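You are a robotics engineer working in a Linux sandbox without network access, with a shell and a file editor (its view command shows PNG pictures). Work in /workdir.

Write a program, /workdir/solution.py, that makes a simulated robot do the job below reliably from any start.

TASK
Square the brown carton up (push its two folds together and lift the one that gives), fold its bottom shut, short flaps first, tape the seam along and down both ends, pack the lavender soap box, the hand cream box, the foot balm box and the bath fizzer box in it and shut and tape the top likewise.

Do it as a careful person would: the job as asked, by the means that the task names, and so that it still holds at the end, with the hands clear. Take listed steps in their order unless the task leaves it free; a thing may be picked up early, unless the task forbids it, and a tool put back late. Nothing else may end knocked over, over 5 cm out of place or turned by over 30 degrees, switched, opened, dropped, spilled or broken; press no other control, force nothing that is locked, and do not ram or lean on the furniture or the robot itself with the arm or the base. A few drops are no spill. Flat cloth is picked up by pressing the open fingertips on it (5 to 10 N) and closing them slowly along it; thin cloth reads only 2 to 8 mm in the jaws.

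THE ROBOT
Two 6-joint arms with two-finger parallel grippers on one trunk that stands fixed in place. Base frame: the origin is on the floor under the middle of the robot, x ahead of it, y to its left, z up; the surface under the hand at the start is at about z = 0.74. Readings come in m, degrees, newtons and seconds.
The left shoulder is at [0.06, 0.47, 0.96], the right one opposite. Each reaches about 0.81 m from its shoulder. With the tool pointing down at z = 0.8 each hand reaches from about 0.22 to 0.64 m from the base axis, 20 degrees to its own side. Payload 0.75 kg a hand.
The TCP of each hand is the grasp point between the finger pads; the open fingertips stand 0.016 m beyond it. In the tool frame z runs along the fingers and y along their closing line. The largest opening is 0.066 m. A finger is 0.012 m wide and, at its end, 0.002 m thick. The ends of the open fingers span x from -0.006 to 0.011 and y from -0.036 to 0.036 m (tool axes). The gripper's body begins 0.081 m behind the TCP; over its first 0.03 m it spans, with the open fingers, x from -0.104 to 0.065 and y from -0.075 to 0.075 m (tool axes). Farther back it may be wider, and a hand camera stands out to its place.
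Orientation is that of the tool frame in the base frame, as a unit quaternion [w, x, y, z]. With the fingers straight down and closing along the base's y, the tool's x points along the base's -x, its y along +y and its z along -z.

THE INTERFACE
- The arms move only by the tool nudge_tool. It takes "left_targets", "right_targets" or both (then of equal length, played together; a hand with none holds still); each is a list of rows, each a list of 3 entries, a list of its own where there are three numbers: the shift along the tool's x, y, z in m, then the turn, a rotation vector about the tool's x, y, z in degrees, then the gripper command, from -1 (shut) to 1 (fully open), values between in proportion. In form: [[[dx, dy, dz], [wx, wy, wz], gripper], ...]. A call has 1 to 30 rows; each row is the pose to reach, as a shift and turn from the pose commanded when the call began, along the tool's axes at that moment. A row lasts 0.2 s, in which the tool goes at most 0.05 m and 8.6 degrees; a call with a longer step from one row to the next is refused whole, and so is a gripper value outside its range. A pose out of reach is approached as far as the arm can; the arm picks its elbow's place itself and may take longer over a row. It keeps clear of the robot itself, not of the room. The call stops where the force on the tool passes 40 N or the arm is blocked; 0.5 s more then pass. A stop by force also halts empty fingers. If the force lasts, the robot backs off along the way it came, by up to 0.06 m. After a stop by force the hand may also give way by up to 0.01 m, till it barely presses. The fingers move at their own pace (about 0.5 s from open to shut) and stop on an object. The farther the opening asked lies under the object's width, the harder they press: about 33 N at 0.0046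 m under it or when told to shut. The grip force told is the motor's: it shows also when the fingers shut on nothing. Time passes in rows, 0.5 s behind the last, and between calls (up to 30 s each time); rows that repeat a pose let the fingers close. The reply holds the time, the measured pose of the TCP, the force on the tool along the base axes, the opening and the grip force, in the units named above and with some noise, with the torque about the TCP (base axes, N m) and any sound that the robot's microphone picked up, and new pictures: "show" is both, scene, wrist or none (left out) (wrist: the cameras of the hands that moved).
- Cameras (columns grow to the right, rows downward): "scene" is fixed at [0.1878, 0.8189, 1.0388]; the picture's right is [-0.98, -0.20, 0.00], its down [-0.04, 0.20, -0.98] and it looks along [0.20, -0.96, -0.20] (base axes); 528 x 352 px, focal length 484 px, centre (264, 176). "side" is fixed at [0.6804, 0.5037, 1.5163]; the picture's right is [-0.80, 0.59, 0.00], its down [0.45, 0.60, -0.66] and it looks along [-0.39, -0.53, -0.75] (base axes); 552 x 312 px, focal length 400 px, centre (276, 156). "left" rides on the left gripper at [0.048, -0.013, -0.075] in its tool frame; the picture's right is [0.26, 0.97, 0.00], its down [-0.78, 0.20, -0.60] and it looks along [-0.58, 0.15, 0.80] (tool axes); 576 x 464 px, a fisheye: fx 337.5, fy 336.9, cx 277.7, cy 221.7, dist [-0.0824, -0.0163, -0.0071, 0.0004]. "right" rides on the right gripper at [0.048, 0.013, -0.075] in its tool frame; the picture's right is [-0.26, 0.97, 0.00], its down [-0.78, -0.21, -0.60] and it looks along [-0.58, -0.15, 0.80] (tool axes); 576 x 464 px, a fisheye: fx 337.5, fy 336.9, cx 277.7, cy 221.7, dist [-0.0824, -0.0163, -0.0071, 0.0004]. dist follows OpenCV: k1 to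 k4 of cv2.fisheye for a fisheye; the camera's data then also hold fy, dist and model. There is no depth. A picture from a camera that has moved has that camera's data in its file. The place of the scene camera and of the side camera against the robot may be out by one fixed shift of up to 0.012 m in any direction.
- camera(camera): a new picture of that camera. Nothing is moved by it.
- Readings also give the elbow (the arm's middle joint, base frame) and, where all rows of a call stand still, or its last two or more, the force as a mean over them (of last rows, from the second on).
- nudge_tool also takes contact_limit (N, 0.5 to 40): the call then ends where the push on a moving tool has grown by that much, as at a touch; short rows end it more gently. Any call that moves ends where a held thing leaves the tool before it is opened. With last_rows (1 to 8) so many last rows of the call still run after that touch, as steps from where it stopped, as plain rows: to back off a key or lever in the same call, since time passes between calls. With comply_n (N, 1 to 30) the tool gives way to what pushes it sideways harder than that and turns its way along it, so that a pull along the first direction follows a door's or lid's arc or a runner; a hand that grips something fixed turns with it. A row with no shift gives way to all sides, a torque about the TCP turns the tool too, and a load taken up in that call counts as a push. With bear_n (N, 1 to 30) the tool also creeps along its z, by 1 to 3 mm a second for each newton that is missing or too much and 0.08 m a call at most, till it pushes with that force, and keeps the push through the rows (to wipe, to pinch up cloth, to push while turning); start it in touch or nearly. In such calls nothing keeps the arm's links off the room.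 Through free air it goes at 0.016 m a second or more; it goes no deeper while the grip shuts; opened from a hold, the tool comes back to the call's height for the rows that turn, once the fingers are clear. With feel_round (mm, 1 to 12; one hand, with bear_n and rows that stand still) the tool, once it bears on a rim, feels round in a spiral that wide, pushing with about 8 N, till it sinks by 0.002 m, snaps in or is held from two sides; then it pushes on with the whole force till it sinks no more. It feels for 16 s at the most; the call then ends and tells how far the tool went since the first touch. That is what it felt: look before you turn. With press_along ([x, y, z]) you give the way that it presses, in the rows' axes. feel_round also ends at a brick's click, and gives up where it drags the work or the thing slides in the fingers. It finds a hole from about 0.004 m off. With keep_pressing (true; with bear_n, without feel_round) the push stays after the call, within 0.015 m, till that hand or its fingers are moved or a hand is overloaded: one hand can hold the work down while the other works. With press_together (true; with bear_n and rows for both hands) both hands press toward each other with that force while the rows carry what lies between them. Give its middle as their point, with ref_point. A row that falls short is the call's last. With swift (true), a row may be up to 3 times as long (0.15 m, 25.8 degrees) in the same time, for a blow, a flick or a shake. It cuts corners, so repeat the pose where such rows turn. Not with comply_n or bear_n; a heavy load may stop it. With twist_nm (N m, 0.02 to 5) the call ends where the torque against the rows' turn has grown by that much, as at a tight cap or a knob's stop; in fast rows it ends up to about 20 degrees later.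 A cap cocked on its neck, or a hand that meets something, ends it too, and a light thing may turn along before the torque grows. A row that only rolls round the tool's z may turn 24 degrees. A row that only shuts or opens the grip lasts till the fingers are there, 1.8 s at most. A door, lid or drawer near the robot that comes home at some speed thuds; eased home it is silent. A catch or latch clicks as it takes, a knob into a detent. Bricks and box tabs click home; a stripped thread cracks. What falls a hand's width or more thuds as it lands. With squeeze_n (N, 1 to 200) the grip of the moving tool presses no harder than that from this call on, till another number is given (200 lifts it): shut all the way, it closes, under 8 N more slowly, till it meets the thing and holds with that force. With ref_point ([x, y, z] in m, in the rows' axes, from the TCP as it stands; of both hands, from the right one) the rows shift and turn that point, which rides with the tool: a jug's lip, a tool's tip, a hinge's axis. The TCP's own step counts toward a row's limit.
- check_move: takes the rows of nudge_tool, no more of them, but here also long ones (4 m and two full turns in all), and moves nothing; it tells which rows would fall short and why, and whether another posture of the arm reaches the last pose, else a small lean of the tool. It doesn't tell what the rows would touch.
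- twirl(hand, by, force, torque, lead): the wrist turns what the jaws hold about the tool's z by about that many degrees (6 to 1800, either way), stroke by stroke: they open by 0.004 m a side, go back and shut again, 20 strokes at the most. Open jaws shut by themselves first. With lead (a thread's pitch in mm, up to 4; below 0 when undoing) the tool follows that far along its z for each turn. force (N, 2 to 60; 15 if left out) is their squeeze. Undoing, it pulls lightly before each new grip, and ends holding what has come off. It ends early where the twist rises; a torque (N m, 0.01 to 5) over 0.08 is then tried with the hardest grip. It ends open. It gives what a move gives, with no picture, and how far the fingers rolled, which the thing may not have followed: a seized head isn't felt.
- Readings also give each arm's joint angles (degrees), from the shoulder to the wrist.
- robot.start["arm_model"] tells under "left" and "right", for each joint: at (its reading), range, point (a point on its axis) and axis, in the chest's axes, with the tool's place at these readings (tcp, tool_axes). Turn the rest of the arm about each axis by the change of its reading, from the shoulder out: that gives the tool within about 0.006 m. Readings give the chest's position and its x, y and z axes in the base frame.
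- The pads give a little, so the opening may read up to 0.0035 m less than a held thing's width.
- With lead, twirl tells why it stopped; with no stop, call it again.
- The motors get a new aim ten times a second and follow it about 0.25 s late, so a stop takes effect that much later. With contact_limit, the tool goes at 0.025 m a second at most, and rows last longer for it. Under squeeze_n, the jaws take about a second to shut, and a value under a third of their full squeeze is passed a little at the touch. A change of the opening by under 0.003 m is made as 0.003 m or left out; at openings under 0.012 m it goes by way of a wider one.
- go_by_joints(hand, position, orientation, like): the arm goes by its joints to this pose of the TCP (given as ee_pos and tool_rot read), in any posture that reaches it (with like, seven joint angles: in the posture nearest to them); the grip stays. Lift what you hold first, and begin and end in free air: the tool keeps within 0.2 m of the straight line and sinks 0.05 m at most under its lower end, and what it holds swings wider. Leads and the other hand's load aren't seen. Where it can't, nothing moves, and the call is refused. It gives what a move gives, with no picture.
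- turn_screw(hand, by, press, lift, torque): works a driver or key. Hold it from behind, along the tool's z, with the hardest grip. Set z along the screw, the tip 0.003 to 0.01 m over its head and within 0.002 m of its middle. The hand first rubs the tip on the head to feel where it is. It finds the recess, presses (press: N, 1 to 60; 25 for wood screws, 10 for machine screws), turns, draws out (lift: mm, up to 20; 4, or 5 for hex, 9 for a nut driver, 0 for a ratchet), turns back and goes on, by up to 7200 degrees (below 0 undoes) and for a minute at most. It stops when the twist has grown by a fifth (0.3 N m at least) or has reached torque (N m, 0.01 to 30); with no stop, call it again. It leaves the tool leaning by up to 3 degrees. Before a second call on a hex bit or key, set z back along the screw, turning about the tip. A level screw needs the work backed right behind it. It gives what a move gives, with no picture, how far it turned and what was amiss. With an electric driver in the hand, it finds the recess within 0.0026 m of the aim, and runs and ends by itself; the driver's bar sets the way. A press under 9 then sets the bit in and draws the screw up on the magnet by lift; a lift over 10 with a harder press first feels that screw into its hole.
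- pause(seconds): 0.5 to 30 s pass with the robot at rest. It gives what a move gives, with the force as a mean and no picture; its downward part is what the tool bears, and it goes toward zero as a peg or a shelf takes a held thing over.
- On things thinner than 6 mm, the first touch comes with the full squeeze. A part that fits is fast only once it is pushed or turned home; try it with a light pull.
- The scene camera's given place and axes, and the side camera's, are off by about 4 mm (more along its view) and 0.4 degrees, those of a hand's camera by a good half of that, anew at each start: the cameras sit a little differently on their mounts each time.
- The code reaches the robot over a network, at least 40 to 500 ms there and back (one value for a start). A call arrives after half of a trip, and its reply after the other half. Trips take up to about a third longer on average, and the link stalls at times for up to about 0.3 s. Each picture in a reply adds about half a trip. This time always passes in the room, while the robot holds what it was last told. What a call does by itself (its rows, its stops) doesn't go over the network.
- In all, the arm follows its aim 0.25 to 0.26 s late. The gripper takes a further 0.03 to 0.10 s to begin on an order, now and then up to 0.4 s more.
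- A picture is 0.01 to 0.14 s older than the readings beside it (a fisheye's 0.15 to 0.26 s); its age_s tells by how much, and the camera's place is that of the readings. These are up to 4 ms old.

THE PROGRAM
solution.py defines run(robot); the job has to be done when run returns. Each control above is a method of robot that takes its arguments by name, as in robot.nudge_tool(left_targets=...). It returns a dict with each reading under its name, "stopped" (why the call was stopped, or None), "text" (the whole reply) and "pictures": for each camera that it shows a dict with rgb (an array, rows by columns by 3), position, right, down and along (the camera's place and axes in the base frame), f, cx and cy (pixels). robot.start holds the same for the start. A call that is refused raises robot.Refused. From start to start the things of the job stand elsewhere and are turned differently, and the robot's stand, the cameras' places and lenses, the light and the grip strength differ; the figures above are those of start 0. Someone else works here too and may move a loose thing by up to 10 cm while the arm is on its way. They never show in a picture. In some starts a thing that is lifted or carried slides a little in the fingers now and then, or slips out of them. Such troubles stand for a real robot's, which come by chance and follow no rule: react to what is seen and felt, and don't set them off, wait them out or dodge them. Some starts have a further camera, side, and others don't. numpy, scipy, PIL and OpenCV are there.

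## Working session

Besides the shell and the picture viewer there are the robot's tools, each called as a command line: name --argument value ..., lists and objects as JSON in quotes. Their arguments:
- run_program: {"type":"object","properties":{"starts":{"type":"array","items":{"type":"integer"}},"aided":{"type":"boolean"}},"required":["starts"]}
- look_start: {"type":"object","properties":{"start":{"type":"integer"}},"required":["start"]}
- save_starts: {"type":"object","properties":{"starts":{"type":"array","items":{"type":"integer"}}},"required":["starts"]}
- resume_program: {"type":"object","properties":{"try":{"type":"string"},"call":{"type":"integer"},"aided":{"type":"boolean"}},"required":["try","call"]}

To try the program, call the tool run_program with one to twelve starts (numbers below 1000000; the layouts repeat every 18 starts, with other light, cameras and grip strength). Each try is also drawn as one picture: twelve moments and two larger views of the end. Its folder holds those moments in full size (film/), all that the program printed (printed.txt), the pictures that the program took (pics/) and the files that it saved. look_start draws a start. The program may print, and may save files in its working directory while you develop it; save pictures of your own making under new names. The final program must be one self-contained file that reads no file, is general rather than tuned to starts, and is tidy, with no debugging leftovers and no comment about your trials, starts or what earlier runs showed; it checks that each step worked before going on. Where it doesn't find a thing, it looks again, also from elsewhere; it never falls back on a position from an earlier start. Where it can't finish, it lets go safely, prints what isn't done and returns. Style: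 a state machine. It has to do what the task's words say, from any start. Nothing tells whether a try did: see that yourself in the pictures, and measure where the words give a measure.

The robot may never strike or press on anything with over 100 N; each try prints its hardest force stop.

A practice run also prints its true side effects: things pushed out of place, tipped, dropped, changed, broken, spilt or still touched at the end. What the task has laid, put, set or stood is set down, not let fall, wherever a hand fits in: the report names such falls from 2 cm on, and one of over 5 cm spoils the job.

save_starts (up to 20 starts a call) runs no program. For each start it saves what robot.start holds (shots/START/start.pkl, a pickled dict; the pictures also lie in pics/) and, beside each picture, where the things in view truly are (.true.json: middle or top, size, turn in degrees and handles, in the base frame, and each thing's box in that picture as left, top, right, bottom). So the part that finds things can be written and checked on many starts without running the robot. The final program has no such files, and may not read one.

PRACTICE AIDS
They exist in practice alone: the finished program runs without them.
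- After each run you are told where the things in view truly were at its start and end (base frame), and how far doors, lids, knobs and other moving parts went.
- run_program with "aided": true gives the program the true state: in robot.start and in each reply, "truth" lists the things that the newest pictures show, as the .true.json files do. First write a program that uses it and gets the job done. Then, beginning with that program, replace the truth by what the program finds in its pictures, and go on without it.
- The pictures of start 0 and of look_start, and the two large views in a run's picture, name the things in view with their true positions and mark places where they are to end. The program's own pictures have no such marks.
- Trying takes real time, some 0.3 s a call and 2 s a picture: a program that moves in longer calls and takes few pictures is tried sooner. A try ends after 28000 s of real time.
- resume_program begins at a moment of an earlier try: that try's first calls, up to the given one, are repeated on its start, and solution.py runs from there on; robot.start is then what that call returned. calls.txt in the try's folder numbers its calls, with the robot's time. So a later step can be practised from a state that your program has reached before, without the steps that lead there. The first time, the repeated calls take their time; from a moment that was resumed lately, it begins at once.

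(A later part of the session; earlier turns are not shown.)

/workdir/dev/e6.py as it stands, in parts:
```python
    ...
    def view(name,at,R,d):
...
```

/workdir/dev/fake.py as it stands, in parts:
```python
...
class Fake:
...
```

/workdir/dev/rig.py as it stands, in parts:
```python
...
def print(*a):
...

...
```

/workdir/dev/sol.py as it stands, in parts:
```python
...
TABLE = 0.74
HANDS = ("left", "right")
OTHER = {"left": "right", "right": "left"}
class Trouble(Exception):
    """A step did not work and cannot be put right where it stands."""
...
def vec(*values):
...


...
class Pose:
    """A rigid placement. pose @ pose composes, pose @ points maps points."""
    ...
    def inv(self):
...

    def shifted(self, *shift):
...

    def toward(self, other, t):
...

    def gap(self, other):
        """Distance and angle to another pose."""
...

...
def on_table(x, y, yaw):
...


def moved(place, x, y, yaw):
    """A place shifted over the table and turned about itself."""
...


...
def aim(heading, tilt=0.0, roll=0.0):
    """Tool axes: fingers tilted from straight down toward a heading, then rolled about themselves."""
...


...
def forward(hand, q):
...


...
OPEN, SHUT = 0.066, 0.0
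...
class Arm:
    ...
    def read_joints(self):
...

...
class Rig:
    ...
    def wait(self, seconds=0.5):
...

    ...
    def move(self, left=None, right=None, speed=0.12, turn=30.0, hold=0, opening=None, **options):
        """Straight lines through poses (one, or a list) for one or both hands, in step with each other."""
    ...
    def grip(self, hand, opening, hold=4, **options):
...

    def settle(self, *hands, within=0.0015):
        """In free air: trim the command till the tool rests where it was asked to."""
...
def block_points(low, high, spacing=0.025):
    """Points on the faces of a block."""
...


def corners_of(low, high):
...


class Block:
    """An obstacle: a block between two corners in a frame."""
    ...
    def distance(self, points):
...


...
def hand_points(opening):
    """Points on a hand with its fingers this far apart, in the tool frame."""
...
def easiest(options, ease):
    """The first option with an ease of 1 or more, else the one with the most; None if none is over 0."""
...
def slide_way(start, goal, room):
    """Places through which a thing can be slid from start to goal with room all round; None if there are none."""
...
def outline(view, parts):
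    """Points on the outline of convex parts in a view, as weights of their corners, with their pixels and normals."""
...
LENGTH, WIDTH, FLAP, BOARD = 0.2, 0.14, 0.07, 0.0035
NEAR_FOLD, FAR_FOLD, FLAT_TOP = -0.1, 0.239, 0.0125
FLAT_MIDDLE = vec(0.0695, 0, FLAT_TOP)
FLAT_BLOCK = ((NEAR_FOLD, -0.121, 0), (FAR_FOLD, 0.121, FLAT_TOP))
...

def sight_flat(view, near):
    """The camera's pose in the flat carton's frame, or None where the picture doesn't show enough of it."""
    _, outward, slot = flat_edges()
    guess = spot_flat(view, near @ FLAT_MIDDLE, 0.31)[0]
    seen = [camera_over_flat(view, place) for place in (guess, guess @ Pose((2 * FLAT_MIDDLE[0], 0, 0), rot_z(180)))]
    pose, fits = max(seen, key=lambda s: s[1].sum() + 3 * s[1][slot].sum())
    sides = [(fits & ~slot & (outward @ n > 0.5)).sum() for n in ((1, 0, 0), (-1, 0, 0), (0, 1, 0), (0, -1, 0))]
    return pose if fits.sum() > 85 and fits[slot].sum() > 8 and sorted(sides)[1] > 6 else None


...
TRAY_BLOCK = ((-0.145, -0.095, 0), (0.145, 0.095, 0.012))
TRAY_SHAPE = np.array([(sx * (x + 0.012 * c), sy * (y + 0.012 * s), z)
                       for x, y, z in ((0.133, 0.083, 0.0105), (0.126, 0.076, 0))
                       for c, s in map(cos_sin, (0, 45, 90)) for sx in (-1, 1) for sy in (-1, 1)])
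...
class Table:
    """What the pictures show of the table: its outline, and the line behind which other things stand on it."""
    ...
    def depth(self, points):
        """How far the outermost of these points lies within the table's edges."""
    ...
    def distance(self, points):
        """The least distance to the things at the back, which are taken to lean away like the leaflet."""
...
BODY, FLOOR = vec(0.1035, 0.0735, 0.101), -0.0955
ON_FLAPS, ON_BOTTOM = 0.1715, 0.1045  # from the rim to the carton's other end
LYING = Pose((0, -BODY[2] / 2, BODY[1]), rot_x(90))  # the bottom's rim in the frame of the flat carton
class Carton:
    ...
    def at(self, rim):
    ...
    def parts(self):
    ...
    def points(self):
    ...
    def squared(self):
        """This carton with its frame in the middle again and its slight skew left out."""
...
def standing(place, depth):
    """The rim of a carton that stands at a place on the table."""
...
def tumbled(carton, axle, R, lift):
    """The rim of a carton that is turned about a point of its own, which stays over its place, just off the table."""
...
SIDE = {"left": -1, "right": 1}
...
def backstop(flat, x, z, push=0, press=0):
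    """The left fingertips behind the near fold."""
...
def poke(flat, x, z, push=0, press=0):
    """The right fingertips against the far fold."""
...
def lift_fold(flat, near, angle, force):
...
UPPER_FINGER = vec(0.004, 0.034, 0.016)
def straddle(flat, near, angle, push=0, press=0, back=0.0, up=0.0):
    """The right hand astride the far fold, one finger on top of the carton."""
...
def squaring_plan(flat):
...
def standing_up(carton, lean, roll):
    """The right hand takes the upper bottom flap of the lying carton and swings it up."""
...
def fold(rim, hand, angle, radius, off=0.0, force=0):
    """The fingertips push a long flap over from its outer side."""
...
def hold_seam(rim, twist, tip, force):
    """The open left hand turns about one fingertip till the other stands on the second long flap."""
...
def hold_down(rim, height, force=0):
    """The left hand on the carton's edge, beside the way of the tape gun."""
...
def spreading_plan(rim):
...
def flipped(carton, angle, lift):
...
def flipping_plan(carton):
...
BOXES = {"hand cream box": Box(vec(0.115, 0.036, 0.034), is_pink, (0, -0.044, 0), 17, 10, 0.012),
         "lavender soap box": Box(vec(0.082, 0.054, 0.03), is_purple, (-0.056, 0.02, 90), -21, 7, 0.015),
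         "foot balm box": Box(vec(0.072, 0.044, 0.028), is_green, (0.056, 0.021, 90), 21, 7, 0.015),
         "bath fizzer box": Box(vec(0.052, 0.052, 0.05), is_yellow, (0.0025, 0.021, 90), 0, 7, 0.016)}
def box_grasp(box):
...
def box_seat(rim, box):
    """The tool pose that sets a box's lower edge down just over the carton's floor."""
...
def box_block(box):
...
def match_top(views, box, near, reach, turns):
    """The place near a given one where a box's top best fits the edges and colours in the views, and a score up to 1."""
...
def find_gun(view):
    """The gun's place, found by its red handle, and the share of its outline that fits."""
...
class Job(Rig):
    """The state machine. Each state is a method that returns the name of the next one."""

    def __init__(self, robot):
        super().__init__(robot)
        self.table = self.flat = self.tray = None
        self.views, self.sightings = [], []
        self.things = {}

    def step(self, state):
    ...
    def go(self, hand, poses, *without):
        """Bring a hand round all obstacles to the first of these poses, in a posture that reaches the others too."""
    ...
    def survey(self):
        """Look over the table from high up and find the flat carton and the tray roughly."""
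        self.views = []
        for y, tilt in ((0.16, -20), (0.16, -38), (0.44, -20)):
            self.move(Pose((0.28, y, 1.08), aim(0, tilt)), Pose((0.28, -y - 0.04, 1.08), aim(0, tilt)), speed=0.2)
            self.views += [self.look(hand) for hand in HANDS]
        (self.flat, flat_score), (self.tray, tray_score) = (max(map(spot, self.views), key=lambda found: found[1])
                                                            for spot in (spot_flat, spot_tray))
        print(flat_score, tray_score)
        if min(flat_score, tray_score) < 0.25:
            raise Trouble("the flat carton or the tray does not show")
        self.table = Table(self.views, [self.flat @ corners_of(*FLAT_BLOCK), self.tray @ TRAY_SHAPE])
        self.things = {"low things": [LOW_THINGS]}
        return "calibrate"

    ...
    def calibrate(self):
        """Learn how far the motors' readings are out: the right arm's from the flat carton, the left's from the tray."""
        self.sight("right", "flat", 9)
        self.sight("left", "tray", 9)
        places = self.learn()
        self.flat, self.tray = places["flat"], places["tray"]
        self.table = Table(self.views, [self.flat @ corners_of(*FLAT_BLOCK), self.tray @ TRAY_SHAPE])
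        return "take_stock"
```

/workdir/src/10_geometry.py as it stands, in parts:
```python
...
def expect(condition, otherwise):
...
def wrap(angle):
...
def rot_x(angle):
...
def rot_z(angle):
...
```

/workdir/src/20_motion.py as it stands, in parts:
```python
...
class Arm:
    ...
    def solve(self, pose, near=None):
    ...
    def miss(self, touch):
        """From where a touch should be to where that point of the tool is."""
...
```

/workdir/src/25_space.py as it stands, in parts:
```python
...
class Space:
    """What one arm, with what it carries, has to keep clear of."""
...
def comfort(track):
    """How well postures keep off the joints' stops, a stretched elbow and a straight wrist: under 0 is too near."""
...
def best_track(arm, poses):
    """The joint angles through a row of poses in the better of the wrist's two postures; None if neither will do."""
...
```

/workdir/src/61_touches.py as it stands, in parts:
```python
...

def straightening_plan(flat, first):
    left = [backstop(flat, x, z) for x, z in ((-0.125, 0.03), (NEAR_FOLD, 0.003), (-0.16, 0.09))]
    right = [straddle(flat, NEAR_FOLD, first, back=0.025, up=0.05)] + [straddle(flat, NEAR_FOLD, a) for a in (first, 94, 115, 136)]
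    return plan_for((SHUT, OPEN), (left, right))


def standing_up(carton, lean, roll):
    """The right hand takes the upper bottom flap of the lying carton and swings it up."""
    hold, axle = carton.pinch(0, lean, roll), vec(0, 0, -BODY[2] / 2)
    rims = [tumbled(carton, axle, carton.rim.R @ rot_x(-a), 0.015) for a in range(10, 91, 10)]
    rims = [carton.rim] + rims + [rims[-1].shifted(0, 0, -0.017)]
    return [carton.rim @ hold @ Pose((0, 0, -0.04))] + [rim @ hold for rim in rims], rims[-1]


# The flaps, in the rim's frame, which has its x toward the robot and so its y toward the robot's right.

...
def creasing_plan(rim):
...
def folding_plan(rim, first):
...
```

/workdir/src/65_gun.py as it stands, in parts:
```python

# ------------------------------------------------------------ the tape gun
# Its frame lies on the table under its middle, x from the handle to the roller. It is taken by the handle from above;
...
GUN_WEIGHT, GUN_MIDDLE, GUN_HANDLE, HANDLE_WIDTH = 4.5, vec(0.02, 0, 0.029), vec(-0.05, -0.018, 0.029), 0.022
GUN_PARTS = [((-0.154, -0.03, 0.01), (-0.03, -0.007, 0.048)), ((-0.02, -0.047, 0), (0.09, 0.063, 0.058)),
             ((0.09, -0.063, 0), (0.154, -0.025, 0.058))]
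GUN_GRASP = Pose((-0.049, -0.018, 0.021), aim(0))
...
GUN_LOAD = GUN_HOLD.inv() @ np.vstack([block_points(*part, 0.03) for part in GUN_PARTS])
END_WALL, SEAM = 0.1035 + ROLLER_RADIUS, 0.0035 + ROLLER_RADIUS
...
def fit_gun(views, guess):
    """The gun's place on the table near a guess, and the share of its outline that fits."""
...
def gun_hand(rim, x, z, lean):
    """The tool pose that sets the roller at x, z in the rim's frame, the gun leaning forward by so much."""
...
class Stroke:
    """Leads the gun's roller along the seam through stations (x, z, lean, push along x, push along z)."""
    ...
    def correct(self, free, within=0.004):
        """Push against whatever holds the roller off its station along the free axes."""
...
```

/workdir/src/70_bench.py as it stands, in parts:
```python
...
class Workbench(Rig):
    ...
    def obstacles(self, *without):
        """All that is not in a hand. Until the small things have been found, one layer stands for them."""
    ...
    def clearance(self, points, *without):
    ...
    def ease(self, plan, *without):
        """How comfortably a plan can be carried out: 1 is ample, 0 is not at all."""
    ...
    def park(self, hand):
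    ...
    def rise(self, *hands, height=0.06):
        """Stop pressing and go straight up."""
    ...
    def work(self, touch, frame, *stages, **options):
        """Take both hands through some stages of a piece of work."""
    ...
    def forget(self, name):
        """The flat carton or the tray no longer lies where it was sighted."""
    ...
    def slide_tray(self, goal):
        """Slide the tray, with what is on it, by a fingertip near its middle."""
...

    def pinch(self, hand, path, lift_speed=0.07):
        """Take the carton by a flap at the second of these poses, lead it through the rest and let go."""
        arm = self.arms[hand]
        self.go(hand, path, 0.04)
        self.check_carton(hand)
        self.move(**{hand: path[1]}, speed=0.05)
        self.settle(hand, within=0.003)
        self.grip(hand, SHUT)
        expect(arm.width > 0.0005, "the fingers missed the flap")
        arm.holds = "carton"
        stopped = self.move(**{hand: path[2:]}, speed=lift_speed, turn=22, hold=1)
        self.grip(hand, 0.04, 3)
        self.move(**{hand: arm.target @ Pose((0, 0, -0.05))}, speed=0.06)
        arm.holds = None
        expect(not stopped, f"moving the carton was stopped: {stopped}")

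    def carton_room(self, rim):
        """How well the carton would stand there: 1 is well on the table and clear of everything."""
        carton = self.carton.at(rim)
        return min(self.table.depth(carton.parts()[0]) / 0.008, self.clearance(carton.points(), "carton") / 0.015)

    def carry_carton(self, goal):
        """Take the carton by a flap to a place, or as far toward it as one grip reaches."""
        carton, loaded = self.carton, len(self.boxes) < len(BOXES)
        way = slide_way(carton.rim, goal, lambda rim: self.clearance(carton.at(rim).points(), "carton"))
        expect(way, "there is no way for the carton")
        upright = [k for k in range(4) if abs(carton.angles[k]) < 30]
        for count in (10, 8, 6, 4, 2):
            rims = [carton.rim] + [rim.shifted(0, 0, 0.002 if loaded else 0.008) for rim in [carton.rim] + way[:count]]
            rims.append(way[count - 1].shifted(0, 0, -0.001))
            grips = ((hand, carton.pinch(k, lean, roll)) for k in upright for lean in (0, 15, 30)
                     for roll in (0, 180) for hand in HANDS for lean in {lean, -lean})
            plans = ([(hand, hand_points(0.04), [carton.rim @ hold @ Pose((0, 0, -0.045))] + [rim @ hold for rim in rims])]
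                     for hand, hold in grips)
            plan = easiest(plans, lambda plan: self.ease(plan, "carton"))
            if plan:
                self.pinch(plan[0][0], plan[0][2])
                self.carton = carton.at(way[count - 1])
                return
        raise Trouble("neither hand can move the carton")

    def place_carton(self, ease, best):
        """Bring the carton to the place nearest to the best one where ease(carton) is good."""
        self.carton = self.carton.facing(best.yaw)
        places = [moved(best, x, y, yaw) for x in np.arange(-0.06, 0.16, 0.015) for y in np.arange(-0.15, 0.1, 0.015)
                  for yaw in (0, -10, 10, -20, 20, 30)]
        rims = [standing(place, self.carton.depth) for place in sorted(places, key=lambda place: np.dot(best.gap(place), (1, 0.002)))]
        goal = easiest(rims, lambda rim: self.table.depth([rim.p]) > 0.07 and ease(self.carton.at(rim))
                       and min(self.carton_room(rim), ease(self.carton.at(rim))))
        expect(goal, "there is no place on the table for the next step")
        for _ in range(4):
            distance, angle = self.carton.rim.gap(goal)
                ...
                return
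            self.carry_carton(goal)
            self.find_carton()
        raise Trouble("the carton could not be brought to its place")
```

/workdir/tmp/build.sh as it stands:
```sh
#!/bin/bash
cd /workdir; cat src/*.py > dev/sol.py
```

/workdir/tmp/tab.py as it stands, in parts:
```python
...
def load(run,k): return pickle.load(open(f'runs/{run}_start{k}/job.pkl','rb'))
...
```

```bash
cd /workdir; cat >> src/65_gun.py <<'EOF'


def taping_plan(rim):
    """The stroke in two runs, since the wrist passes through straight as the gun leans forward."""
    upright = ((-0.15, -0.03, -3), (-END_WALL, -0.04, -3), (-END_WALL, SEAM, -3), (0, SEAM, -3), (0.135, SEAM, -3))
    leaning = ((0.135, -0.02, 66), (END_WALL, -0.04, 66))
    return [("right", np.vstack([hand_points(HANDLE_WIDTH), GUN_LOAD]), [gun_hand(rim, *station) for station in run])
            for run in (upright, leaning)]
EOF
cat >> src/62_boxes.py <<'EOF'


def packing_plan(rim):
    return [("left", hand_points(OPEN), [box_seat(rim, box).shifted(0, 0, 0.135), box_seat(rim, box)]) for box in BOXES.values()]
EOF
cat > src/80_job.py <<'EOF'


# ----------------------------------------------------------------- the job

SQUARING_PLACE, CLOSING_PLACE, PACKING_PLACE = on_table(0.39, 0, -90), on_table(0.345, -0.06, 160), on_table(0.32, -0.03, 185)


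class Job(Workbench):
    """The state machine. Each state is a method that returns the name of the next one."""

    def __init__(self, robot):
        super().__init__(robot)
        self.tray_home = None
        self.visits = Counter()

    def step(self, state):
        print(state.replace("_", " "))
        self.visits[state] += 1
        return getattr(self, state)()

    def survey(self):
        """Look over the table from high up and find the flat carton and the tray roughly."""
        self.views, self.sightings = [], []
        for y, tilt in ((0.16, -20), (0.16, -38), (0.44, -20)):
            self.move(Pose((0.28, y, 1.08), aim(0, tilt)), Pose((0.28, -y - 0.04, 1.08), aim(0, tilt)), speed=0.2)
            self.views += [self.look(hand) for hand in HANDS]
        (self.flat, flat_score), (self.tray, tray_score) = (max(map(spot, self.views), key=lambda found: found[1])
                                                            for spot in (spot_flat, spot_tray))
        expect(min(flat_score, tray_score) > 0.25, "the flat carton or the tray does not show")
        self.table = Table(self.views, [self.flat @ corners_of(*FLAT_BLOCK), self.tray @ TRAY_SHAPE])
        return "calibrate"

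    def calibrate(self):
        """Learn how far the motors' readings are out: the right arm's from the flat carton, the left's from the tray."""
        expect(self.sight("right", "flat", 9) > 4, "the right camera cannot make out the flat carton")
        expect(self.sight("left", "tray", 9) > 4, "the left camera cannot make out the tray")
        self.learn()
        return "take_stock"

    def take_stock(self):
        """Find the tape gun and the boxes, and map the free part of the table."""
        self.find_gun([view for view in self.views if view.hand == "right"])
        self.table = Table(self.views, [self.flat @ corners_of(*FLAT_BLOCK), self.tray @ TRAY_SHAPE]
                           + [self.gun @ corners_of(*part) for part in GUN_PARTS])
        self.find_boxes([view for view in self.views if view.hand == "left"][-5:], BOXES)
        self.tray_home = self.tray
        return "clear_tray"

    def clear_tray(self):
        """Slide the tray to the left, out of the carton's way."""
        def room(tray):
            return min(self.clearance(tray @ block_points(*TRAY_BLOCK), "tray", *BOXES) / 0.02, self.table.depth([tray.p]) / 0.005 - 17)

        x, y = self.tray.p[:2]
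        goals = [on_table(a, b, self.tray.yaw) for b in np.arange(0.34, y + 0.04, -0.015)
                 for a in sorted(np.arange(0.34, 0.52, 0.02), key=lambda a: abs(a - np.clip(x, 0.38, 0.44)))]
        goal = easiest(goals, room)
        if goal:
            self.forget("tray")
            self.slide_tray(goal)
            views = self.inspect("left", self.tray @ TRAY_SHAPE, 3)
            self.find_tray(views)
            self.find_boxes(views, BOXES)
        return "align_flat"

    def squaring_ease(self, flat):
        lying = Carton(flat @ LYING, ON_FLAPS)
        room = min(self.clearance(flat @ block_points(*FLAT_BLOCK), "carton") / 0.015, self.table.depth(lying.parts()[0][:4]) / 0.01 + 5)
        return room > 0 and min(room, self.ease(squaring_plan(flat) + straightening_plan(flat, 40), "carton"))

    def align_flat(self):
        """Drag the flat carton to where both hands can work on its folds."""
        places = [moved(SQUARING_PLACE, x, y, yaw) for x in np.arange(-0.09, 0.12, 0.015) for y in np.arange(-0.18, 0.05, 0.015)
                  for yaw in (0, -10, 10, -20, 20)]
        goal = easiest(sorted(places, key=lambda place: np.dot(self.flat.gap(place), (1, 0.002))), self.squaring_ease)
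        expect(goal, "there is no room to square the carton")
        if self.squaring_ease(self.flat) < 0.5 * self.squaring_ease(goal):
            way = slide_way(self.flat, goal, lambda place: self.clearance(place @ block_points(*FLAT_BLOCK), "carton"))
            expect(way, "there is no way to drag the flat carton")
            axes = {hand: [aim(SIDE[hand] * heading, tilt, roll) for tilt in (25, 12, 35) for heading in (70, 40, 90) for roll in (180, 90, -90)]
                    for hand in HANDS}
            self.forget("flat")
            if self.slide([self.flat] + way, {hand: product([(x, 0, FLAT_TOP)], axes[hand]) for hand, x in zip(HANDS, (-0.03, 0.17))}, 10, "carton"):
                self.flat = goal
            else:
                way = [Pose(place.p + (place.R - self.flat.R) @ FLAT_MIDDLE, self.flat.R) for place in [self.flat] + way[:7]]
                expect(self.slide(way, {"right": product([FLAT_MIDDLE], axes["right"])}, 10, "carton"), "the flat carton is out of reach")
                self.flat = way[-1]
        return "sight_flat"

    def sight_flat(self):
        """Let both cameras see the flat carton, which also ties the two arms' errors together."""
        self.park("left")
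        found = [self.sight(hand, "flat", 3) for hand in HANDS[::-1]]
        expect(found[0], "the flat carton does not show")
        self.learn()
        return "open_flat" if found[1] and self.squaring_ease(self.flat) > 0 else "align_flat"

    def open_flat(self):
        """Push the two folds together and lift the far one, which gives."""
        flat, force = self.flat, 6 + 4 * self.visits["open_flat"]
        for (hand, _, poses), opening in zip(squaring_plan(flat), (SHUT, OPEN)):
            self.go(hand, poses, opening)
        self.move(backstop(flat, -0.109, 0.02), poke(flat, 0.248, 0.02), speed=0.06)
        self.settle(*HANDS)
        self.move(backstop(flat, -0.109, 0.0025, 0, 4), poke(flat, 0.248, 0.007, 0, 7), speed=0.025)
        touches = backstop(flat, -0.09, 0.0025, 10, 4), poke(flat, 0.248, 0.007, 3, 7)
        self.move(*touches, speed=0.02)
        near, far = ((flat.inv() @ (self.arms[hand].pose @ touch.point))[0] for hand, touch in zip(HANDS, touches))
        expect(abs(far - near - 0.337) < 0.012, "the fingers are not on both folds")
        self.move(backstop(flat, near, 0.0025, max(0.7 * force, 10), 5), poke(flat, far - 0.001, 0.025, force, 1), speed=0.03, hold=1)
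        self.move(backstop(flat, near, 0.0025, force / 2, 4), [lift_fold(flat, near, a, force) for a in (25, 45, 65, 90)], speed=0.04)
        self.move(backstop(flat, near, 0.0025, 0, 3), [lift_fold(flat, near, a, 2) for a in (75, 60, 45, 33)], speed=0.06)
        self.move(backstop(flat, near - 0.04, 0.05), lift_fold(flat, near, 33, 0).shifted(flat.R @ (0.03, 0, 0.05)), speed=0.08)
        self.carton = Carton(flat @ Pose((near - NEAR_FOLD, 0, 0)) @ LYING, ON_FLAPS, skew=49)
        try:
            self.find_carton(skew=12)
        except Trouble:
            self.carton = None
            raise
        return "straighten"

    def straighten(self):
        """Bend the walls well past square, so that they spring back to it."""
        flat, first = self.carton.rim @ LYING.inv(), min(90 - self.carton.skew, 80)
        for (hand, _, poses), opening in zip(straightening_plan(flat, first), (SHUT, OPEN)):
            self.go(hand, poses, opening)
        self.move(backstop(flat, -0.112, 0.004), straddle(flat, NEAR_FOLD, first, back=0.02, up=0.005), speed=0.05)
        self.move(backstop(flat, NEAR_FOLD, 0.0025, 2, 4), speed=0.025)
        stages = [(angle, 7, 3) for angle in np.linspace(first + 5, 85, 4)] + [(94, 8, 5), (94, 7, 18)]
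        self.move(backstop(flat, NEAR_FOLD, 0.0025, 5, 4), [straddle(flat, NEAR_FOLD, *stage) for stage in stages], speed=0.06)
        self.move([backstop(flat, x, z) for x, z in ((-0.12, 0.015), (-0.16, 0.09), (-0.2, 0.16))], speed=0.12)
        angle = 94
        for stages in (((100, 5, 18), (112, 3, 16)),) + (((124, 1, 12), (136, 1, 12)),) * 3:
            flat = flat.shifted(self.right.miss(straddle(flat, NEAR_FOLD, angle)) * (1, 1, 0))
            self.move(right=[straddle(flat, NEAR_FOLD, max(a, angle), *forces) for a, *forces in stages], speed=0.05)
            height = (self.right.pose @ UPPER_FINGER)[2] - TABLE - 2 * BOARD
            angle = max(180 - np.degrees(np.arcsin(min(1, height / WIDTH))), 104)
            if angle > 132:
                break
        self.wait(4)
        flat = flat.shifted(self.right.miss(straddle(flat, NEAR_FOLD, angle)) * (1, 1, 0))
        self.move(right=[straddle(flat, NEAR_FOLD, a, 0, 2) for a in (125, 112, 100, 88)] + [straddle(flat, NEAR_FOLD, 86, up=0.06)], speed=0.05)
        self.carton = Carton(flat @ LYING, ON_FLAPS)
        self.find_carton(skew=10)
        expect(abs(self.carton.skew) < 9, "the carton is not square yet")
        self.carton = self.carton.squared()
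        return "stand_up"

    def stand_up(self):
        """Swing the lying carton up by a flap, bottom upward."""
        options = [standing_up(self.carton, lean, roll) for lean in (20, 32, 10, 42, 0) for lean in (lean, -lean) for roll in (0, 180)]
        best = easiest(options, lambda option: self.ease([("right", hand_points(0.04), option[0])], "carton"))
        expect(best, "the lying carton is out of reach")
        self.park("left")
        self.pinch("right", best[0])
        self.carton = self.carton.at(standing(best[1], ON_FLAPS))
        self.find_carton()
        return "place_for_closing"

    def closing_ease(self, carton):
        plan = creasing_plan(carton.rim) + folding_plan(carton.rim, min(carton.angles[::2]) - 5) + taping_plan(carton.rim)
        if carton.depth == ON_BOTTOM:
            return self.ease(plan, "carton")
        shut = Carton(carton.rim, carton.depth, [90] * 4)
        swept = np.vstack([shut.at(flipped(shut, angle, 0.02)).points() for angle in (45, 90, 135)])
        return min(self.ease(plan + flipping_plan(shut), "carton"), self.clearance(swept, "carton") / 0.015)

    def place_for_closing(self):
        self.place_carton(self.closing_ease, CLOSING_PLACE)
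        return "fold_short_flaps"

    def fold_short_flaps(self):
        """Fold both short flaps in and crease them, so that they stay down."""
        rim = self.carton.rim
        for hand, _, poses in creasing_plan(rim):
            self.go(hand, poses, 0.054)
        self.work(crease, rim, (0, 0.055, 0.054, 0.015), speed=0.06)
        self.settle(*HANDS, within=0.003)
        self.work(crease, rim, *[(angle, radius, 0.054, 0, force) for angle, radius, force in (
            (0, 0.055, 0), (20, 0.052, 2), (45, 0.048, 3), (70, 0.044, 5), (90, 0.04, 6), (110, 0.038, 6))], speed=0.05)
        for angle, opening in ((130, 0.036), (150, 0.024), (160, 0.016)):
            self.work(crease, rim, (angle, 0.036, opening, 0, 7), opening=opening, speed=0.02, hold=2, squeeze_n=15)
        self.wait(5)
        self.work(crease, rim, (130, 0.036, 0.054), (90, 0.04, 0.054), (50, 0.05, 0.054, 0.02), opening=0.054, speed=0.06, squeeze_n=200)
        self.rise(*HANDS, height=0.045)
        self.carton.angles[1::2] = 90
        return "fold_long_flaps"

    def fold_long_flaps(self):
        """Fold both long flaps over and leave the left hand holding them down."""
        rim, first = self.carton.rim, min(self.carton.angles[::2]) - 5
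        for (hand, _, poses), opening in zip(folding_plan(rim, first), (OPEN, SHUT)):
            self.go(hand, poses, opening)
        self.work(fold, rim, (first, 0.055, 0.015), speed=0.06)
        self.settle(*HANDS, within=0.003)
        self.work(fold, rim, *[(angle, np.interp(angle, (35, 90), (0.055, 0.043)), 0, np.interp(angle, (-60, 35, 90), (0, 4, 8)))
                               for angle in np.linspace(first + 10, 90, 8)], speed=0.05)
        expect(all(self.arms[hand].miss(fold(rim, hand, 90, 0.043))[2] < 0.012 for hand in HANDS), "the long flaps do not go down")
        self.move([hold_seam(rim, *stage) for stage in ((0, 7, 7), (42, 7, 7), (42, 0, 15))], turn=20, hold=1)
        self.left.holds = "flaps"
        self.carton.angles[::2] = 90
        self.move(right=[fold(rim, "right", 90, 0.04, 0.01), fold(rim, "right", 90, 0.04, 0.06).shifted(rim.R @ (0, 0.04, 0))], speed=0.06)
        return "fetch_gun"

    def fetch_gun(self):
        """Take the tape gun by its handle."""
        for _ in range(3):
            grasp = self.gun @ GUN_GRASP
            self.go("right", [grasp.shifted(0, 0, 0.09), grasp], OPEN)
            place, share = fit_gun([self.look("right")], self.gun)
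            if share > 0.4 and place.gap(self.gun)[0] < 0.015:
                break
            self.find_gun([])
        else:
            raise Trouble("the tape gun does not lie where it was seen")
        self.gun, grasp = place, place @ GUN_GRASP
        self.move(right=grasp.shifted(0, 0, 0.04), speed=0.06, opening=0.05)
        self.settle("right")
        self.move(right=grasp, speed=0.04)
        self.settle("right")
        self.grip("right", SHUT, 6)
        expect(abs(self.right.width - HANDLE_WIDTH) < 0.005, "the fingers are not on the gun's handle")
        self.right.holds, self.right.load = "tape gun", GUN_LOAD
        self.move(right=grasp.shifted(0, 0, 0.12), speed=0.05, hold=2)
        return "tape"

    def tape(self):
        """Lead the gun up the far wall, along the seam and down the near wall, and cut the tape."""
        rim = self.carton.rim
        self.go("right", taping_plan(rim)[0][2])
        stroke = Stroke(self, rim, (-0.15, -0.03, -3, 0, 0))
        level, upright, free = vec(1, 1, 0), vec(0, 1, 1), vec(1, 1, 1)
        stroke.run((-0.135, -0.04, -3, 0, 0))
        stroke.correct(free)
        for z in (-0.04, -0.015, 0.006):
            stroke.run((-END_WALL, z, -3, 4, 0), speed=0.018)
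            stroke.correct(upright)
        stroke.run((-0.108, SEAM, -3, 2, -1), (-0.095, SEAM, -3, 1, -5), speed=0.018)
        for x in (-0.08, -0.045, -0.012):
            stroke.run((x, SEAM, -3, 1, -7))
            stroke.correct(level)
        self.rise("left", height=0.075)
        self.move([hold_down(rim, 0.06), hold_down(rim, 0, 3), hold_down(rim, 0, 12)], speed=0.06, hold=1)
        for x in (0.03, 0.07, 0.1):
            stroke.run((x, SEAM, -3, 1, -7))
            stroke.correct(level)
        return "tape_end"

    def tape_end(self):
        return None

    def return_gun(self):
        """Lay the tape gun back where it was."""
        grasp = self.gun @ GUN_GRASP
        self.go("right", [grasp.shifted(0, 0, 0.14), grasp])
        self.move(right=grasp, speed=0.05, hold=1)
        self.grip("right", 0.05, 3)
        self.right.holds, self.right.load = None, NO_LOAD
        self.rise("right", height=0.1)
        self.rise("left")
        self.left.holds = None
        return "turn_over" if self.carton.depth == ON_FLAPS else "clear_carton"

    def turn_over(self):
        """Squeeze the carton between the hands and turn it onto its taped bottom."""
        self.find_carton()
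        carton = self.carton
        for (hand, _, poses), opening in zip(flipping_plan(carton), (SHUT, OPEN)):
            self.go(hand, poses, opening)
        self.settle(*HANDS)
        self.work(flip, carton, (0, 0), (0, 0, 0, 8), speed=0.03, hold=1)
        self.work(flip, carton, *[(angle, 0.02, 0, 8) for angle in range(0, 181, 10)], speed=0.08, turn=25)
        self.work(flip, carton, (180, -0.002, 0, 8), speed=0.04, hold=1)
        self.work(flip, carton, (180, 0, 0.04), speed=0.05)
        self.carton = Carton(standing(carton.rim, ON_BOTTOM), ON_BOTTOM)
        self.find_carton()
        return "spread_flaps"

    def spread_flaps(self):
        """Bend the long top flaps outward, to make room for the hand."""
        self.place_carton(lambda carton: self.ease(packing_plan(carton.rim) + spreading_plan(carton.rim), "carton"), PACKING_PLACE)
        rim = self.carton.rim
        for hand, _, poses in spreading_plan(rim):
            self.go(hand, poses, OPEN)
        self.settle(*HANDS, within=0.003)
        self.work(spread, rim, (0, 0.05, 0.012), speed=0.04)
        self.work(spread, rim, *[(angle, 0.05, 0, min(angle / 30, 4)) for angle in range(10, 151, 20)], speed=0.05)
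        self.work(spread, rim, *[(angle,) for angle in range(130, 49, -20)], speed=0.06)
        self.rise(*HANDS, height=0.08)
        self.carton.angles[::2] = -80
        self.find_carton()
        expect(max(self.carton.angles[::2]) < -60, "the long flaps stand in the way")
        return "pack"

    def pack(self):
        """Set the next box into the carton."""
        name = next(iter(self.boxes))
        box, arm, seat = BOXES[name], self.left, box_seat(self.carton.rim, BOXES[name])
        opening = min(OPEN, box.size[1] + 0.024)

        def grasps(place):
            return [moved(place, 0, 0, turn) @ box_grasp(box) for turn in range(0, 360, 90 if box.size[0] == box.size[1] else 180)]

        self.park("right")
        for _ in range(3):
            grasp = easiest(sorted(grasps(self.boxes[name]), key=lambda grasp: grasp.gap(seat)[1]),
                            lambda grasp: 3 * self.ease([("left", hand_points(opening), [grasp.shifted(0, 0, 0.08), grasp])], name, "tray"))
            expect(grasp, f"the {name} is out of reach")
            self.go("left", [grasp.shifted(0, 0, 0.08), grasp], OPEN)
            place, score = match_top([self.look("left")], box, self.boxes[name], 0.012, range(-6, 7, 2))
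            if score > 0.25:
                break
            self.find_boxes([], [name])
        else:
            raise Trouble(f"the {name} does not lie where it was seen")
        grasp = min(grasps(place), key=lambda other: other.gap(grasp)[1])
        self.move(grasp.shifted(0, 0, 0.03), speed=0.06, opening=opening)
        self.settle("left")
        self.move(grasp, speed=0.04)
        self.settle("left")
        self.grip("left", SHUT, 7, squeeze_n=12)
        expect(abs(arm.width - box.size[1]) < 0.006, f"the fingers are not on the {name}")
        arm.holds, arm.load = name, box_grasp(box).inv() @ block_points(*box_block(box))
        self.move(grasp.shifted(0, 0, 0.08), speed=0.08, hold=1)
        self.go("left", [seat.shifted(0, 0, 0.135), seat])
        self.settle("left", within=0.003)
        self.move(seat.shifted(0, 0, 0.02), speed=0.06)
        self.settle("left", within=0.003)
        self.move(seat, speed=0.03, hold=1)
        self.settle("left", within=0.003)
        self.grip("left", box.size[1] + 0.008, 3, squeeze_n=200)
        arm.holds, arm.load = None, NO_LOAD
        del self.boxes[name]
        self.move(seat.shifted(0, 0, 0.135), speed=0.08)
        if self.boxes:
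            return "pack"
        self.find_carton()
        return "place_for_closing"

    def clear_carton(self):
        """Slide the finished carton away from where the tray belongs."""
        self.find_carton()
        carton, home = self.carton, Block(self.tray_home, *TRAY_BLOCK)

        def room(rim):
            return min(self.carton_room(rim), home.distance(carton.at(rim).points()) / 0.025)

        if room(carton.rim) < 0.5:
            shifts = sorted(product(np.arange(-0.04, 0.13, 0.02), np.arange(-0.26, 0, 0.02), [0]), key=np.linalg.norm)
            goal = easiest((carton.rim.shifted(shift) for shift in shifts), room)
            expect(goal, "there is no room for the finished carton")
            grips = product([(0, 0, BOARD)], [aim(heading, 20, roll) for heading in (60, 30, 90) for roll in (180, 90, -90)])
            expect(self.slide([carton.rim.toward(goal, t) for t in (0, 0.5, 1)], {"right": grips}, 12, "carton"), "the carton is out of reach")
            self.carton = carton.at(goal)
            self.find_carton()
        return "return_tray"

    def return_tray(self):
        """Slide the tray back to where it stood."""
        for _ in range(3):
            self.find_tray(self.inspect("left", self.tray @ TRAY_SHAPE, 2))
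            if self.tray.gap(self.tray_home)[0] < 0.025:
                return "finish"
            self.slide_tray(Pose(self.tray_home.p, self.tray.R))
        raise Trouble("the tray is not back in its place")

    def finish(self):
        for hand in HANDS:
            self.park(hand)
        return None


def run(robot):
    job, state = Job(robot), "survey"
    while state:
        state = job.step(state)
EOF
cat > dev/dry.py <<'EOF'
"""planning dry run on pickled layouts: python3 dev/dry.py run k"""
import sys,time,os; sys.dont_write_bytecode=True; sys.path.insert(0,'/workdir/dev')
import sol
from sol import *
import fake,pickle,lab
np.set_printoptions(precision=3,suppress=True,linewidth=170)
SOFT=('fingers','long flaps do','not square')
def expect_(c,m):
    if not c and not any(w in m for w in SOFT): raise Trouble(m)
sol.expect=expect_
class Dry(Job):
    def look(s,hand): s.wait(); return None
    def inspect(s,hand,points,count=1):
        v=Job.inspect(s,hand,points,count)
        if len(v)<count: print('    FEW VIEWS',hand,len(v))
        return v
    def find_carton(s,skew=3):
        for h in HANDS: s.inspect(h,s.carton.points())
    def check_carton(s,*h): pass
    def find_tray(s,v): pass
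    def sight(s,hand,name,count): s.park(hand); return count
    def learn(s): pass
    def find_boxes(s,v,n):
        if not s.boxes: Job.find_boxes(s,v,n)
    def carry_carton(s,goal):
        a=s.carton.rim; Job.carry_carton(s,goal); print('    carry',a.p,round(a.yaw),'->',s.carton.rim.p,round(s.carton.rim.yaw),'goal',goal.p,round(goal.yaw))
    def pinch(s,hand,path): print('    pinch',hand); Job.pinch(s,hand,path)
    def slide(s,way,grips,*a):
        r=Job.slide(s,way,grips,*a); print('    slide',list(grips),way[0].p,round(way[0].yaw),'->',way[-1].p,round(way[-1].yaw),r); return r
    def tape_end(s): s.rise('right',height=.1); return 'return_gun'
if __name__=='__main__':
  for k in sys.argv[2:]:
    j,t=pickle.load(open(f'/workdir/runs/{sys.argv[1]}_start{k}/job.pkl','rb')); f=fake.Fake('start1')
    f.cmd={h:a.sent for h,a in j.arms.items()}; f.q={h:a.read_joints() for h,a in j.arms.items()}
    s=Dry(f); s.__dict__.update({n:v for n,v in j.__dict__.items() if n not in('robot','things')})
    for a in s.arms.values(): a.holds=None
    state='take_stock'; print('=== layout',k); f0,m0=sol.fit_gun,sol.match_top
    try:
      while state:
        t0=time.process_time(); r0=f.r['time']; sol.print=lambda *a:None; was=state; state=s.step(state)
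        if was=='take_stock': sol.fit_gun=lambda v,g:(g,1); sol.match_top=lambda v,b,n,*a:(n,1); print('  gun',s.gun.p,round(s.gun.yaw),'table',s.table.outline[:,0].min(0),s.table.outline[:,0].max(0))
        extra=''
        if was=='sight_flat': extra=s.squaring_ease(s.flat)
        if was=='place_for_closing': extra=s.closing_ease(s.carton)
        print('  %s cpu %.0f robot %.0f'%(was,time.process_time()-t0,f.r['time']-r0),extra)
        if s.visits[was]>6: raise Trouble('loop')
    except Trouble as e: print('  TROUBLE in',state,e)
    s.robot=None; pickle.dump((s,state),open(f'/tmp/dry{k}.pkl','wb')); sol.fit_gun,sol.match_top=f0,m0
EOF
bash tmp/build.sh; timeout 550 python3 dev/dry.py 053 1
```

```text
=== layout 1
  gun [ 0.468 -0.438  0.74 ] 0 table [ 0.125 -0.705] [0.895 0.485]
  take_stock cpu 8 robot 0 
    slide ['left'] [0.422 0.294 0.74 ] 118 -> [0.42 0.34 0.74] 118 True
  clear_tray cpu 0 robot 26 
  align_flat cpu 0 robot 0 
  sight_flat cpu 0 robot 11 1.0
  open_flat cpu 0 robot 41 
  straighten cpu 0 robot 37 
  TROUBLE in stand_up the lying carton is out of reach
```

```bash
cd /workdir; cat > tmp/ed.py <<'EOF'
def sub(f,a,b,n=1):
    import glob
    f=glob.glob('/workdir/src/%s*'%f)[0] if not f.startswith('/') else f
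    s=open(f).read(); assert s.count(a)==n,(f,a,s.count(a)); open(f,'w').write(s.replace(a,b))
def between(f,a,b,new):
    "replace from the start of a up to the start of b"
    import glob
    f=glob.glob('/workdir/src/%s*'%f)[0] if not f.startswith('/') else f
    s=open(f).read(); assert s.count(a)==1,(f,a,s.count(a)); i=s.index(a); j=s.index(b,i+1) if b else len(s); open(f,'w').write(s[:i]+new+s[j:])
EOF
cd tmp; python3 - <<'EOF'
from ed import *
between('61','def standing_up','# The flaps, in','''def swinging_up(carton, goal):
    """The rims through which the lying carton swings up to stand at a place, bottom upward."""
    axle = vec(0, 0, -BODY[2] / 2)
    shift, turn = (goal.p - carton.rim @ axle) * (1, 1, 0), wrap(goal.yaw - carton.rim.yaw)
    rims = [tumbled(carton, axle, rot_z(t * turn) @ carton.rim.R @ rot_x(-90 * t), 0.015).shifted(t * shift)
            for t in np.linspace(0, 1, 8)[1:]]
    return [carton.rim] + rims + [rims[-1].shifted(0, 0, -0.017)]


def pinching_plans(carton, hands, flaps, rims):
    """The ways to take the carton by a flap and lead it through some rims."""
    for lean, k, roll, hand in product((15, -15, 0, 30, -30, 42, -42), flaps, (0, 180), hands):
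        hold = carton.pinch(k, lean, roll)
        yield [(hand, hand_points(0.04), [carton.rim @ hold @ Pose((0, 0, -0.04))] + [rim @ hold for rim in rims])]


''')
between('70','    def pinch(self','    def carton_room','''    def pinch(self, hands, flaps, rims):
        """Take the carton by a flap, lead it through some rims and let go. Returns False if no hand can."""
        plan = easiest(pinching_plans(self.carton, hands, flaps, rims), lambda plan: self.ease(plan, "carton"))
        if not plan:
            return False
        hand, _, path = plan[0]
        arm = self.arms[hand]
        self.park(OTHER[hand])
        self.go(hand, path, 0.04)
        self.check_carton(hand)
        self.move(**{hand: path[1]}, speed=0.05)
        self.settle(hand, within=0.003)
        self.grip(hand, SHUT)
        expect(arm.width > 0.0005, "the fingers missed the flap")
        stopped = self.move(**{hand: path[2:]}, speed=0.07, turn=22, hold=1)
        self.grip(hand, 0.04, 3)
        self.move(**{hand: arm.target @ Pose((0, 0, -0.05))}, speed=0.06)
        expect(not stopped, f"moving the carton was stopped: {stopped}")
        self.carton = self.carton.at(standing(rims[-1], self.carton.depth))
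        return True

''')
between('70','        for count in (10, 8','    def place_carton','''        for count in (10, 8, 6, 4, 2):
            lifted = [rim.shifted(0, 0, 0.002 if loaded else 0.008) for rim in [carton.rim] + way[:count]]
            if self.pinch(HANDS, upright, [carton.rim] + lifted + [way[count - 1].shifted(0, 0, -0.001)]):
                return
        raise Trouble("neither hand can move the carton")

''')
between('70','        goal = easiest(rims, lambda rim: self.table','        raise Trouble("the carton could not','''
        def worth(rim):
            return self.table.depth([rim.p]) > 0.07 and (value := ease(self.carton.at(rim))) and min(value, self.carton_room(rim))

        goal = easiest(rims, worth)
        expect(goal, "there is no place on the table for the next step")
        for _ in range(4):
            distance, angle = self.carton.rim.gap(goal)
            if distance < 0.025 and angle < 8 and worth(self.carton.rim) > 0.3 * worth(goal):
                return
            self.carry_carton(goal)
            self.find_carton()
''')
between('80','        options = [standing_up','    def closing_ease','''        carton = self.carton
        for yaw, y, x in product((-20, -55, -90), (-0.06, -0.12, -0.19), (0.345, 0.38, 0.42)):
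            rims = swinging_up(carton, on_table(x, y, yaw))
            if (self.carton_room(rims[-1]) > 0.5 and all(self.clearance(carton.at(rim).points(), "carton") > 0.01 for rim in rims[2:])
                    and self.pinch(["right"], [0], rims)):
                self.find_carton()
                return "place_for_closing"
        raise Trouble("the lying carton is out of reach")

''')
between('80','        return room > 0 and min(room, self.ease(squaring','    def align_flat','''        ease = room > 0 and min(room, self.ease(squaring_plan(flat) + straightening_plan(flat, 40), "carton"))
        plans = pinching_plans(lying, ["right"], [0], swinging_up(lying, CLOSING_PLACE @ Pose(R=rot_z(120)))[:3])
        return ease and min(ease, max(self.ease(plan, "carton") for plan in plans))

''')
sub('/workdir/dev/dry.py',"def pinch(s,hand,path): print('    pinch',hand); Job.pinch(s,hand,path)","""def pinch(s,h,f,rims):
        r=Job.pinch(s,h,f,rims)
        if r: print('    pinched to',rims[-1].p,round(rims[-1].yaw))
        return r""")
EOF
cd ..; bash tmp/build.sh; timeout 550 python3 dev/dry.py 053 1
```

```text
=== layout 1
  gun [ 0.468 -0.438  0.74 ] 0 table [ 0.125 -0.705] [0.895 0.485]
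  take_stock cpu 8 robot 0 
    slide ['left'] [0.422 0.294 0.74 ] 118 -> [0.42 0.34 0.74] 118 True
  clear_tray cpu 0 robot 26 
  align_flat cpu 0 robot 0 
  sight_flat cpu 0 robot 11 1.0
  open_flat cpu 0 robot 41 
  straighten cpu 0 robot 37 
    pinched to [ 0.345 -0.06   0.909] -20
  stand_up cpu 2 robot 34 
  TROUBLE in place_for_closing there is no place on the table for the next step
```

```bash
cd /workdir; cat > tmp/d1.py <<'EOF'
from col import *
import dry; from dry import Dry
np.set_printoptions(precision=3,suppress=True,linewidth=170)
def why(s,plan,*without):
    out=[]
    for hand,points,poses in plan:
        arm=s.arms[hand]; tr=best_track(arm,poses)
        if tr is None:
            q=None; T=[]
            for p in poses: q=arm.solve(p,q); T.append(None if q is None else np.round(q).astype(int).tolist())
            out.append((hand,'NOTRACK',T)); continue
        bl=s.obstacles(*without); r=[Space(arm,bl,points).room(q) for q in tr]; i=int(np.argmin(r)); P=arm.place(tr[i])@points
        out.append((hand,'comfort %.2f'%comfort(tr),'room %.0f at %d'%(1e3*r[i],i),[int(1e3*b.distance(P)) for b in bl[:2]],np.round(tr[0]).astype(int).tolist(),np.round(tr[-1]).astype(int).tolist()))
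    for o in out: print('  ',*o)
if __name__=='__main__':
    s,state=pickle.load(open('/tmp/dry%s.pkl'%sys.argv[1],'rb')); c=s.carton
    for d in (ON_FLAPS,ON_BOTTOM):
        rim=standing(CLOSING_PLACE,d); print(d)
        for n,p in (('crease',creasing_plan(rim)),('fold',folding_plan(rim,-5 if d==ON_FLAPS else -85)),('tape',taping_plan(rim)),('flip',flipping_plan(Carton(rim,d,[90]*4)) if d==ON_FLAPS else [])): print(n); why(s,p,'carton')
    rim=standing(PACKING_PLACE,ON_BOTTOM); print('pack'); why(s,packing_plan(rim)+spreading_plan(rim),'carton')
EOF
python3 tmp/d1.py 1
```

```text
0.1715
crease
   left comfort 2.87 room 78 at 3 [78, 392] [-78, 19, 77, 7, 68, 32] [-69, 34, 72, -3, 63, 42]
   right NOTRACK [None, [35, 54, 22, 18, 103, -29], [42, 38, 60, 9, 76, -29], [42, 39, 63, 10, 71, -30]]
fold
   left NOTRACK [[-43, 11, 93, -43, 64, 82], [-43, 14, 97, -46, 59, 88], [-46, 16, 95, -45, 58, 85], [-52, 23, 92, -47, 50, 84], [-65, 19, 99, -5, 20, 7], [-65, 14, 92, -3, 32, 5], [-43, 30, 83, -54, 57, 94]]
   right comfort 5.34 room 158 at 3 [158, 337] [35, -3, 111, 45, 63, -88] [41, 14, 107, 51, 50, -95]
tape
   right comfort 2.26 room 91 at 4 [90, 391] [23, 22, 77, 61, 50, 106] [60, -6, 106, 30, 21, 150]
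   right comfort 5.30 room 69 at 1 [68, 411] [108, 22, 107, 80, -65, 55] [106, 23, 110, 76, -65, 60]
flip
   left comfort 3.29 room 30 at 6 [171, 200] [-35, 34, 94, -68, 59, 116] [-34, 44, 94, -74, 56, 129]
   right NOTRACK [[29, 40, 144, 139, 98, -2], [34, 35, 141, 144, 92, 2], [36, 25, 144, 150, 84, 50], [44, 37, 144, 166, 91, 90], [49, 22, 146, 176, 62, 133], [39, 24, 137, 138, 39, 196], [34, 26, 143, 138, 47, 188]]
0.1045
crease
   left comfort 3.26 room 49 at 3 [49, 362] [-78, 22, 86, 7, 57, 30] [-69, 39, 76, -3, 54, 43]
   right comfort 0.30 room 148 at 0 [307, 179] [34, 55, 27, 17, 98, -32] [42, 44, 68, 10, 62, -32]
fold
   left NOTRACK [[-27, 31, 114, -76, 62, 139], [-33, 32, 112, -81, 59, 138], [-46, 21, 101, -52, 50, 96], [-52, 30, 96, -55, 44, 95], [-65, 26, 103, -11, 9, 13], [-65, 18, 99, -5, 20, 7], [-43, 36, 87, -60, 52, 104]]
   right comfort 2.18 room 46 at 0 [46, 323] [17, 21, 138, 80, 62, -156] [41, 22, 111, 60, 44, -108]
tape
   right NOTRACK [[23, 26, 85, 70, 45, 92], [26, 22, 93, 75, 41, 87], [26, 19, 87, 66, 44, 100], [39, 6, 105, 70, 31, 100], [60, -3, 116, 63, 12, 116]]
   right comfort 5.23 room 17 at 1 [16, 382] [108, 31, 108, 76, -68, 66] [106, 33, 111, 72, -67, 70]
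flip
pack
   left NOTRACK [None, [-61, 65, 34, -3, 101, 112]]
   left comfort 1.93 room 95 at 1 [95, 250] [-66, 42, 53, 18, 72, 16] [-66, 51, 63, 22, 54, 9]
   left comfort 1.17 room 73 at 1 [73, 293] [-61, 49, 41, -22, 92, 23] [-61, 57, 53, -23, 74, 30]
   left comfort 1.31 room 87 at 1 [86, 292] [-64, 45, 43, -3, 85, 21] [-64, 51, 58, -3, 64, 22]
   left comfort 3.00 room 84 at 3 [83, 305] [-58, 21, 81, -7, 65, -151] [-55, 26, 105, -12, 37, -141]
   right comfort 4.09 room 105 at 3 [105, 282] [49, 17, 87, 12, 66, 130] [44, 24, 108, 18, 40, 115]
```

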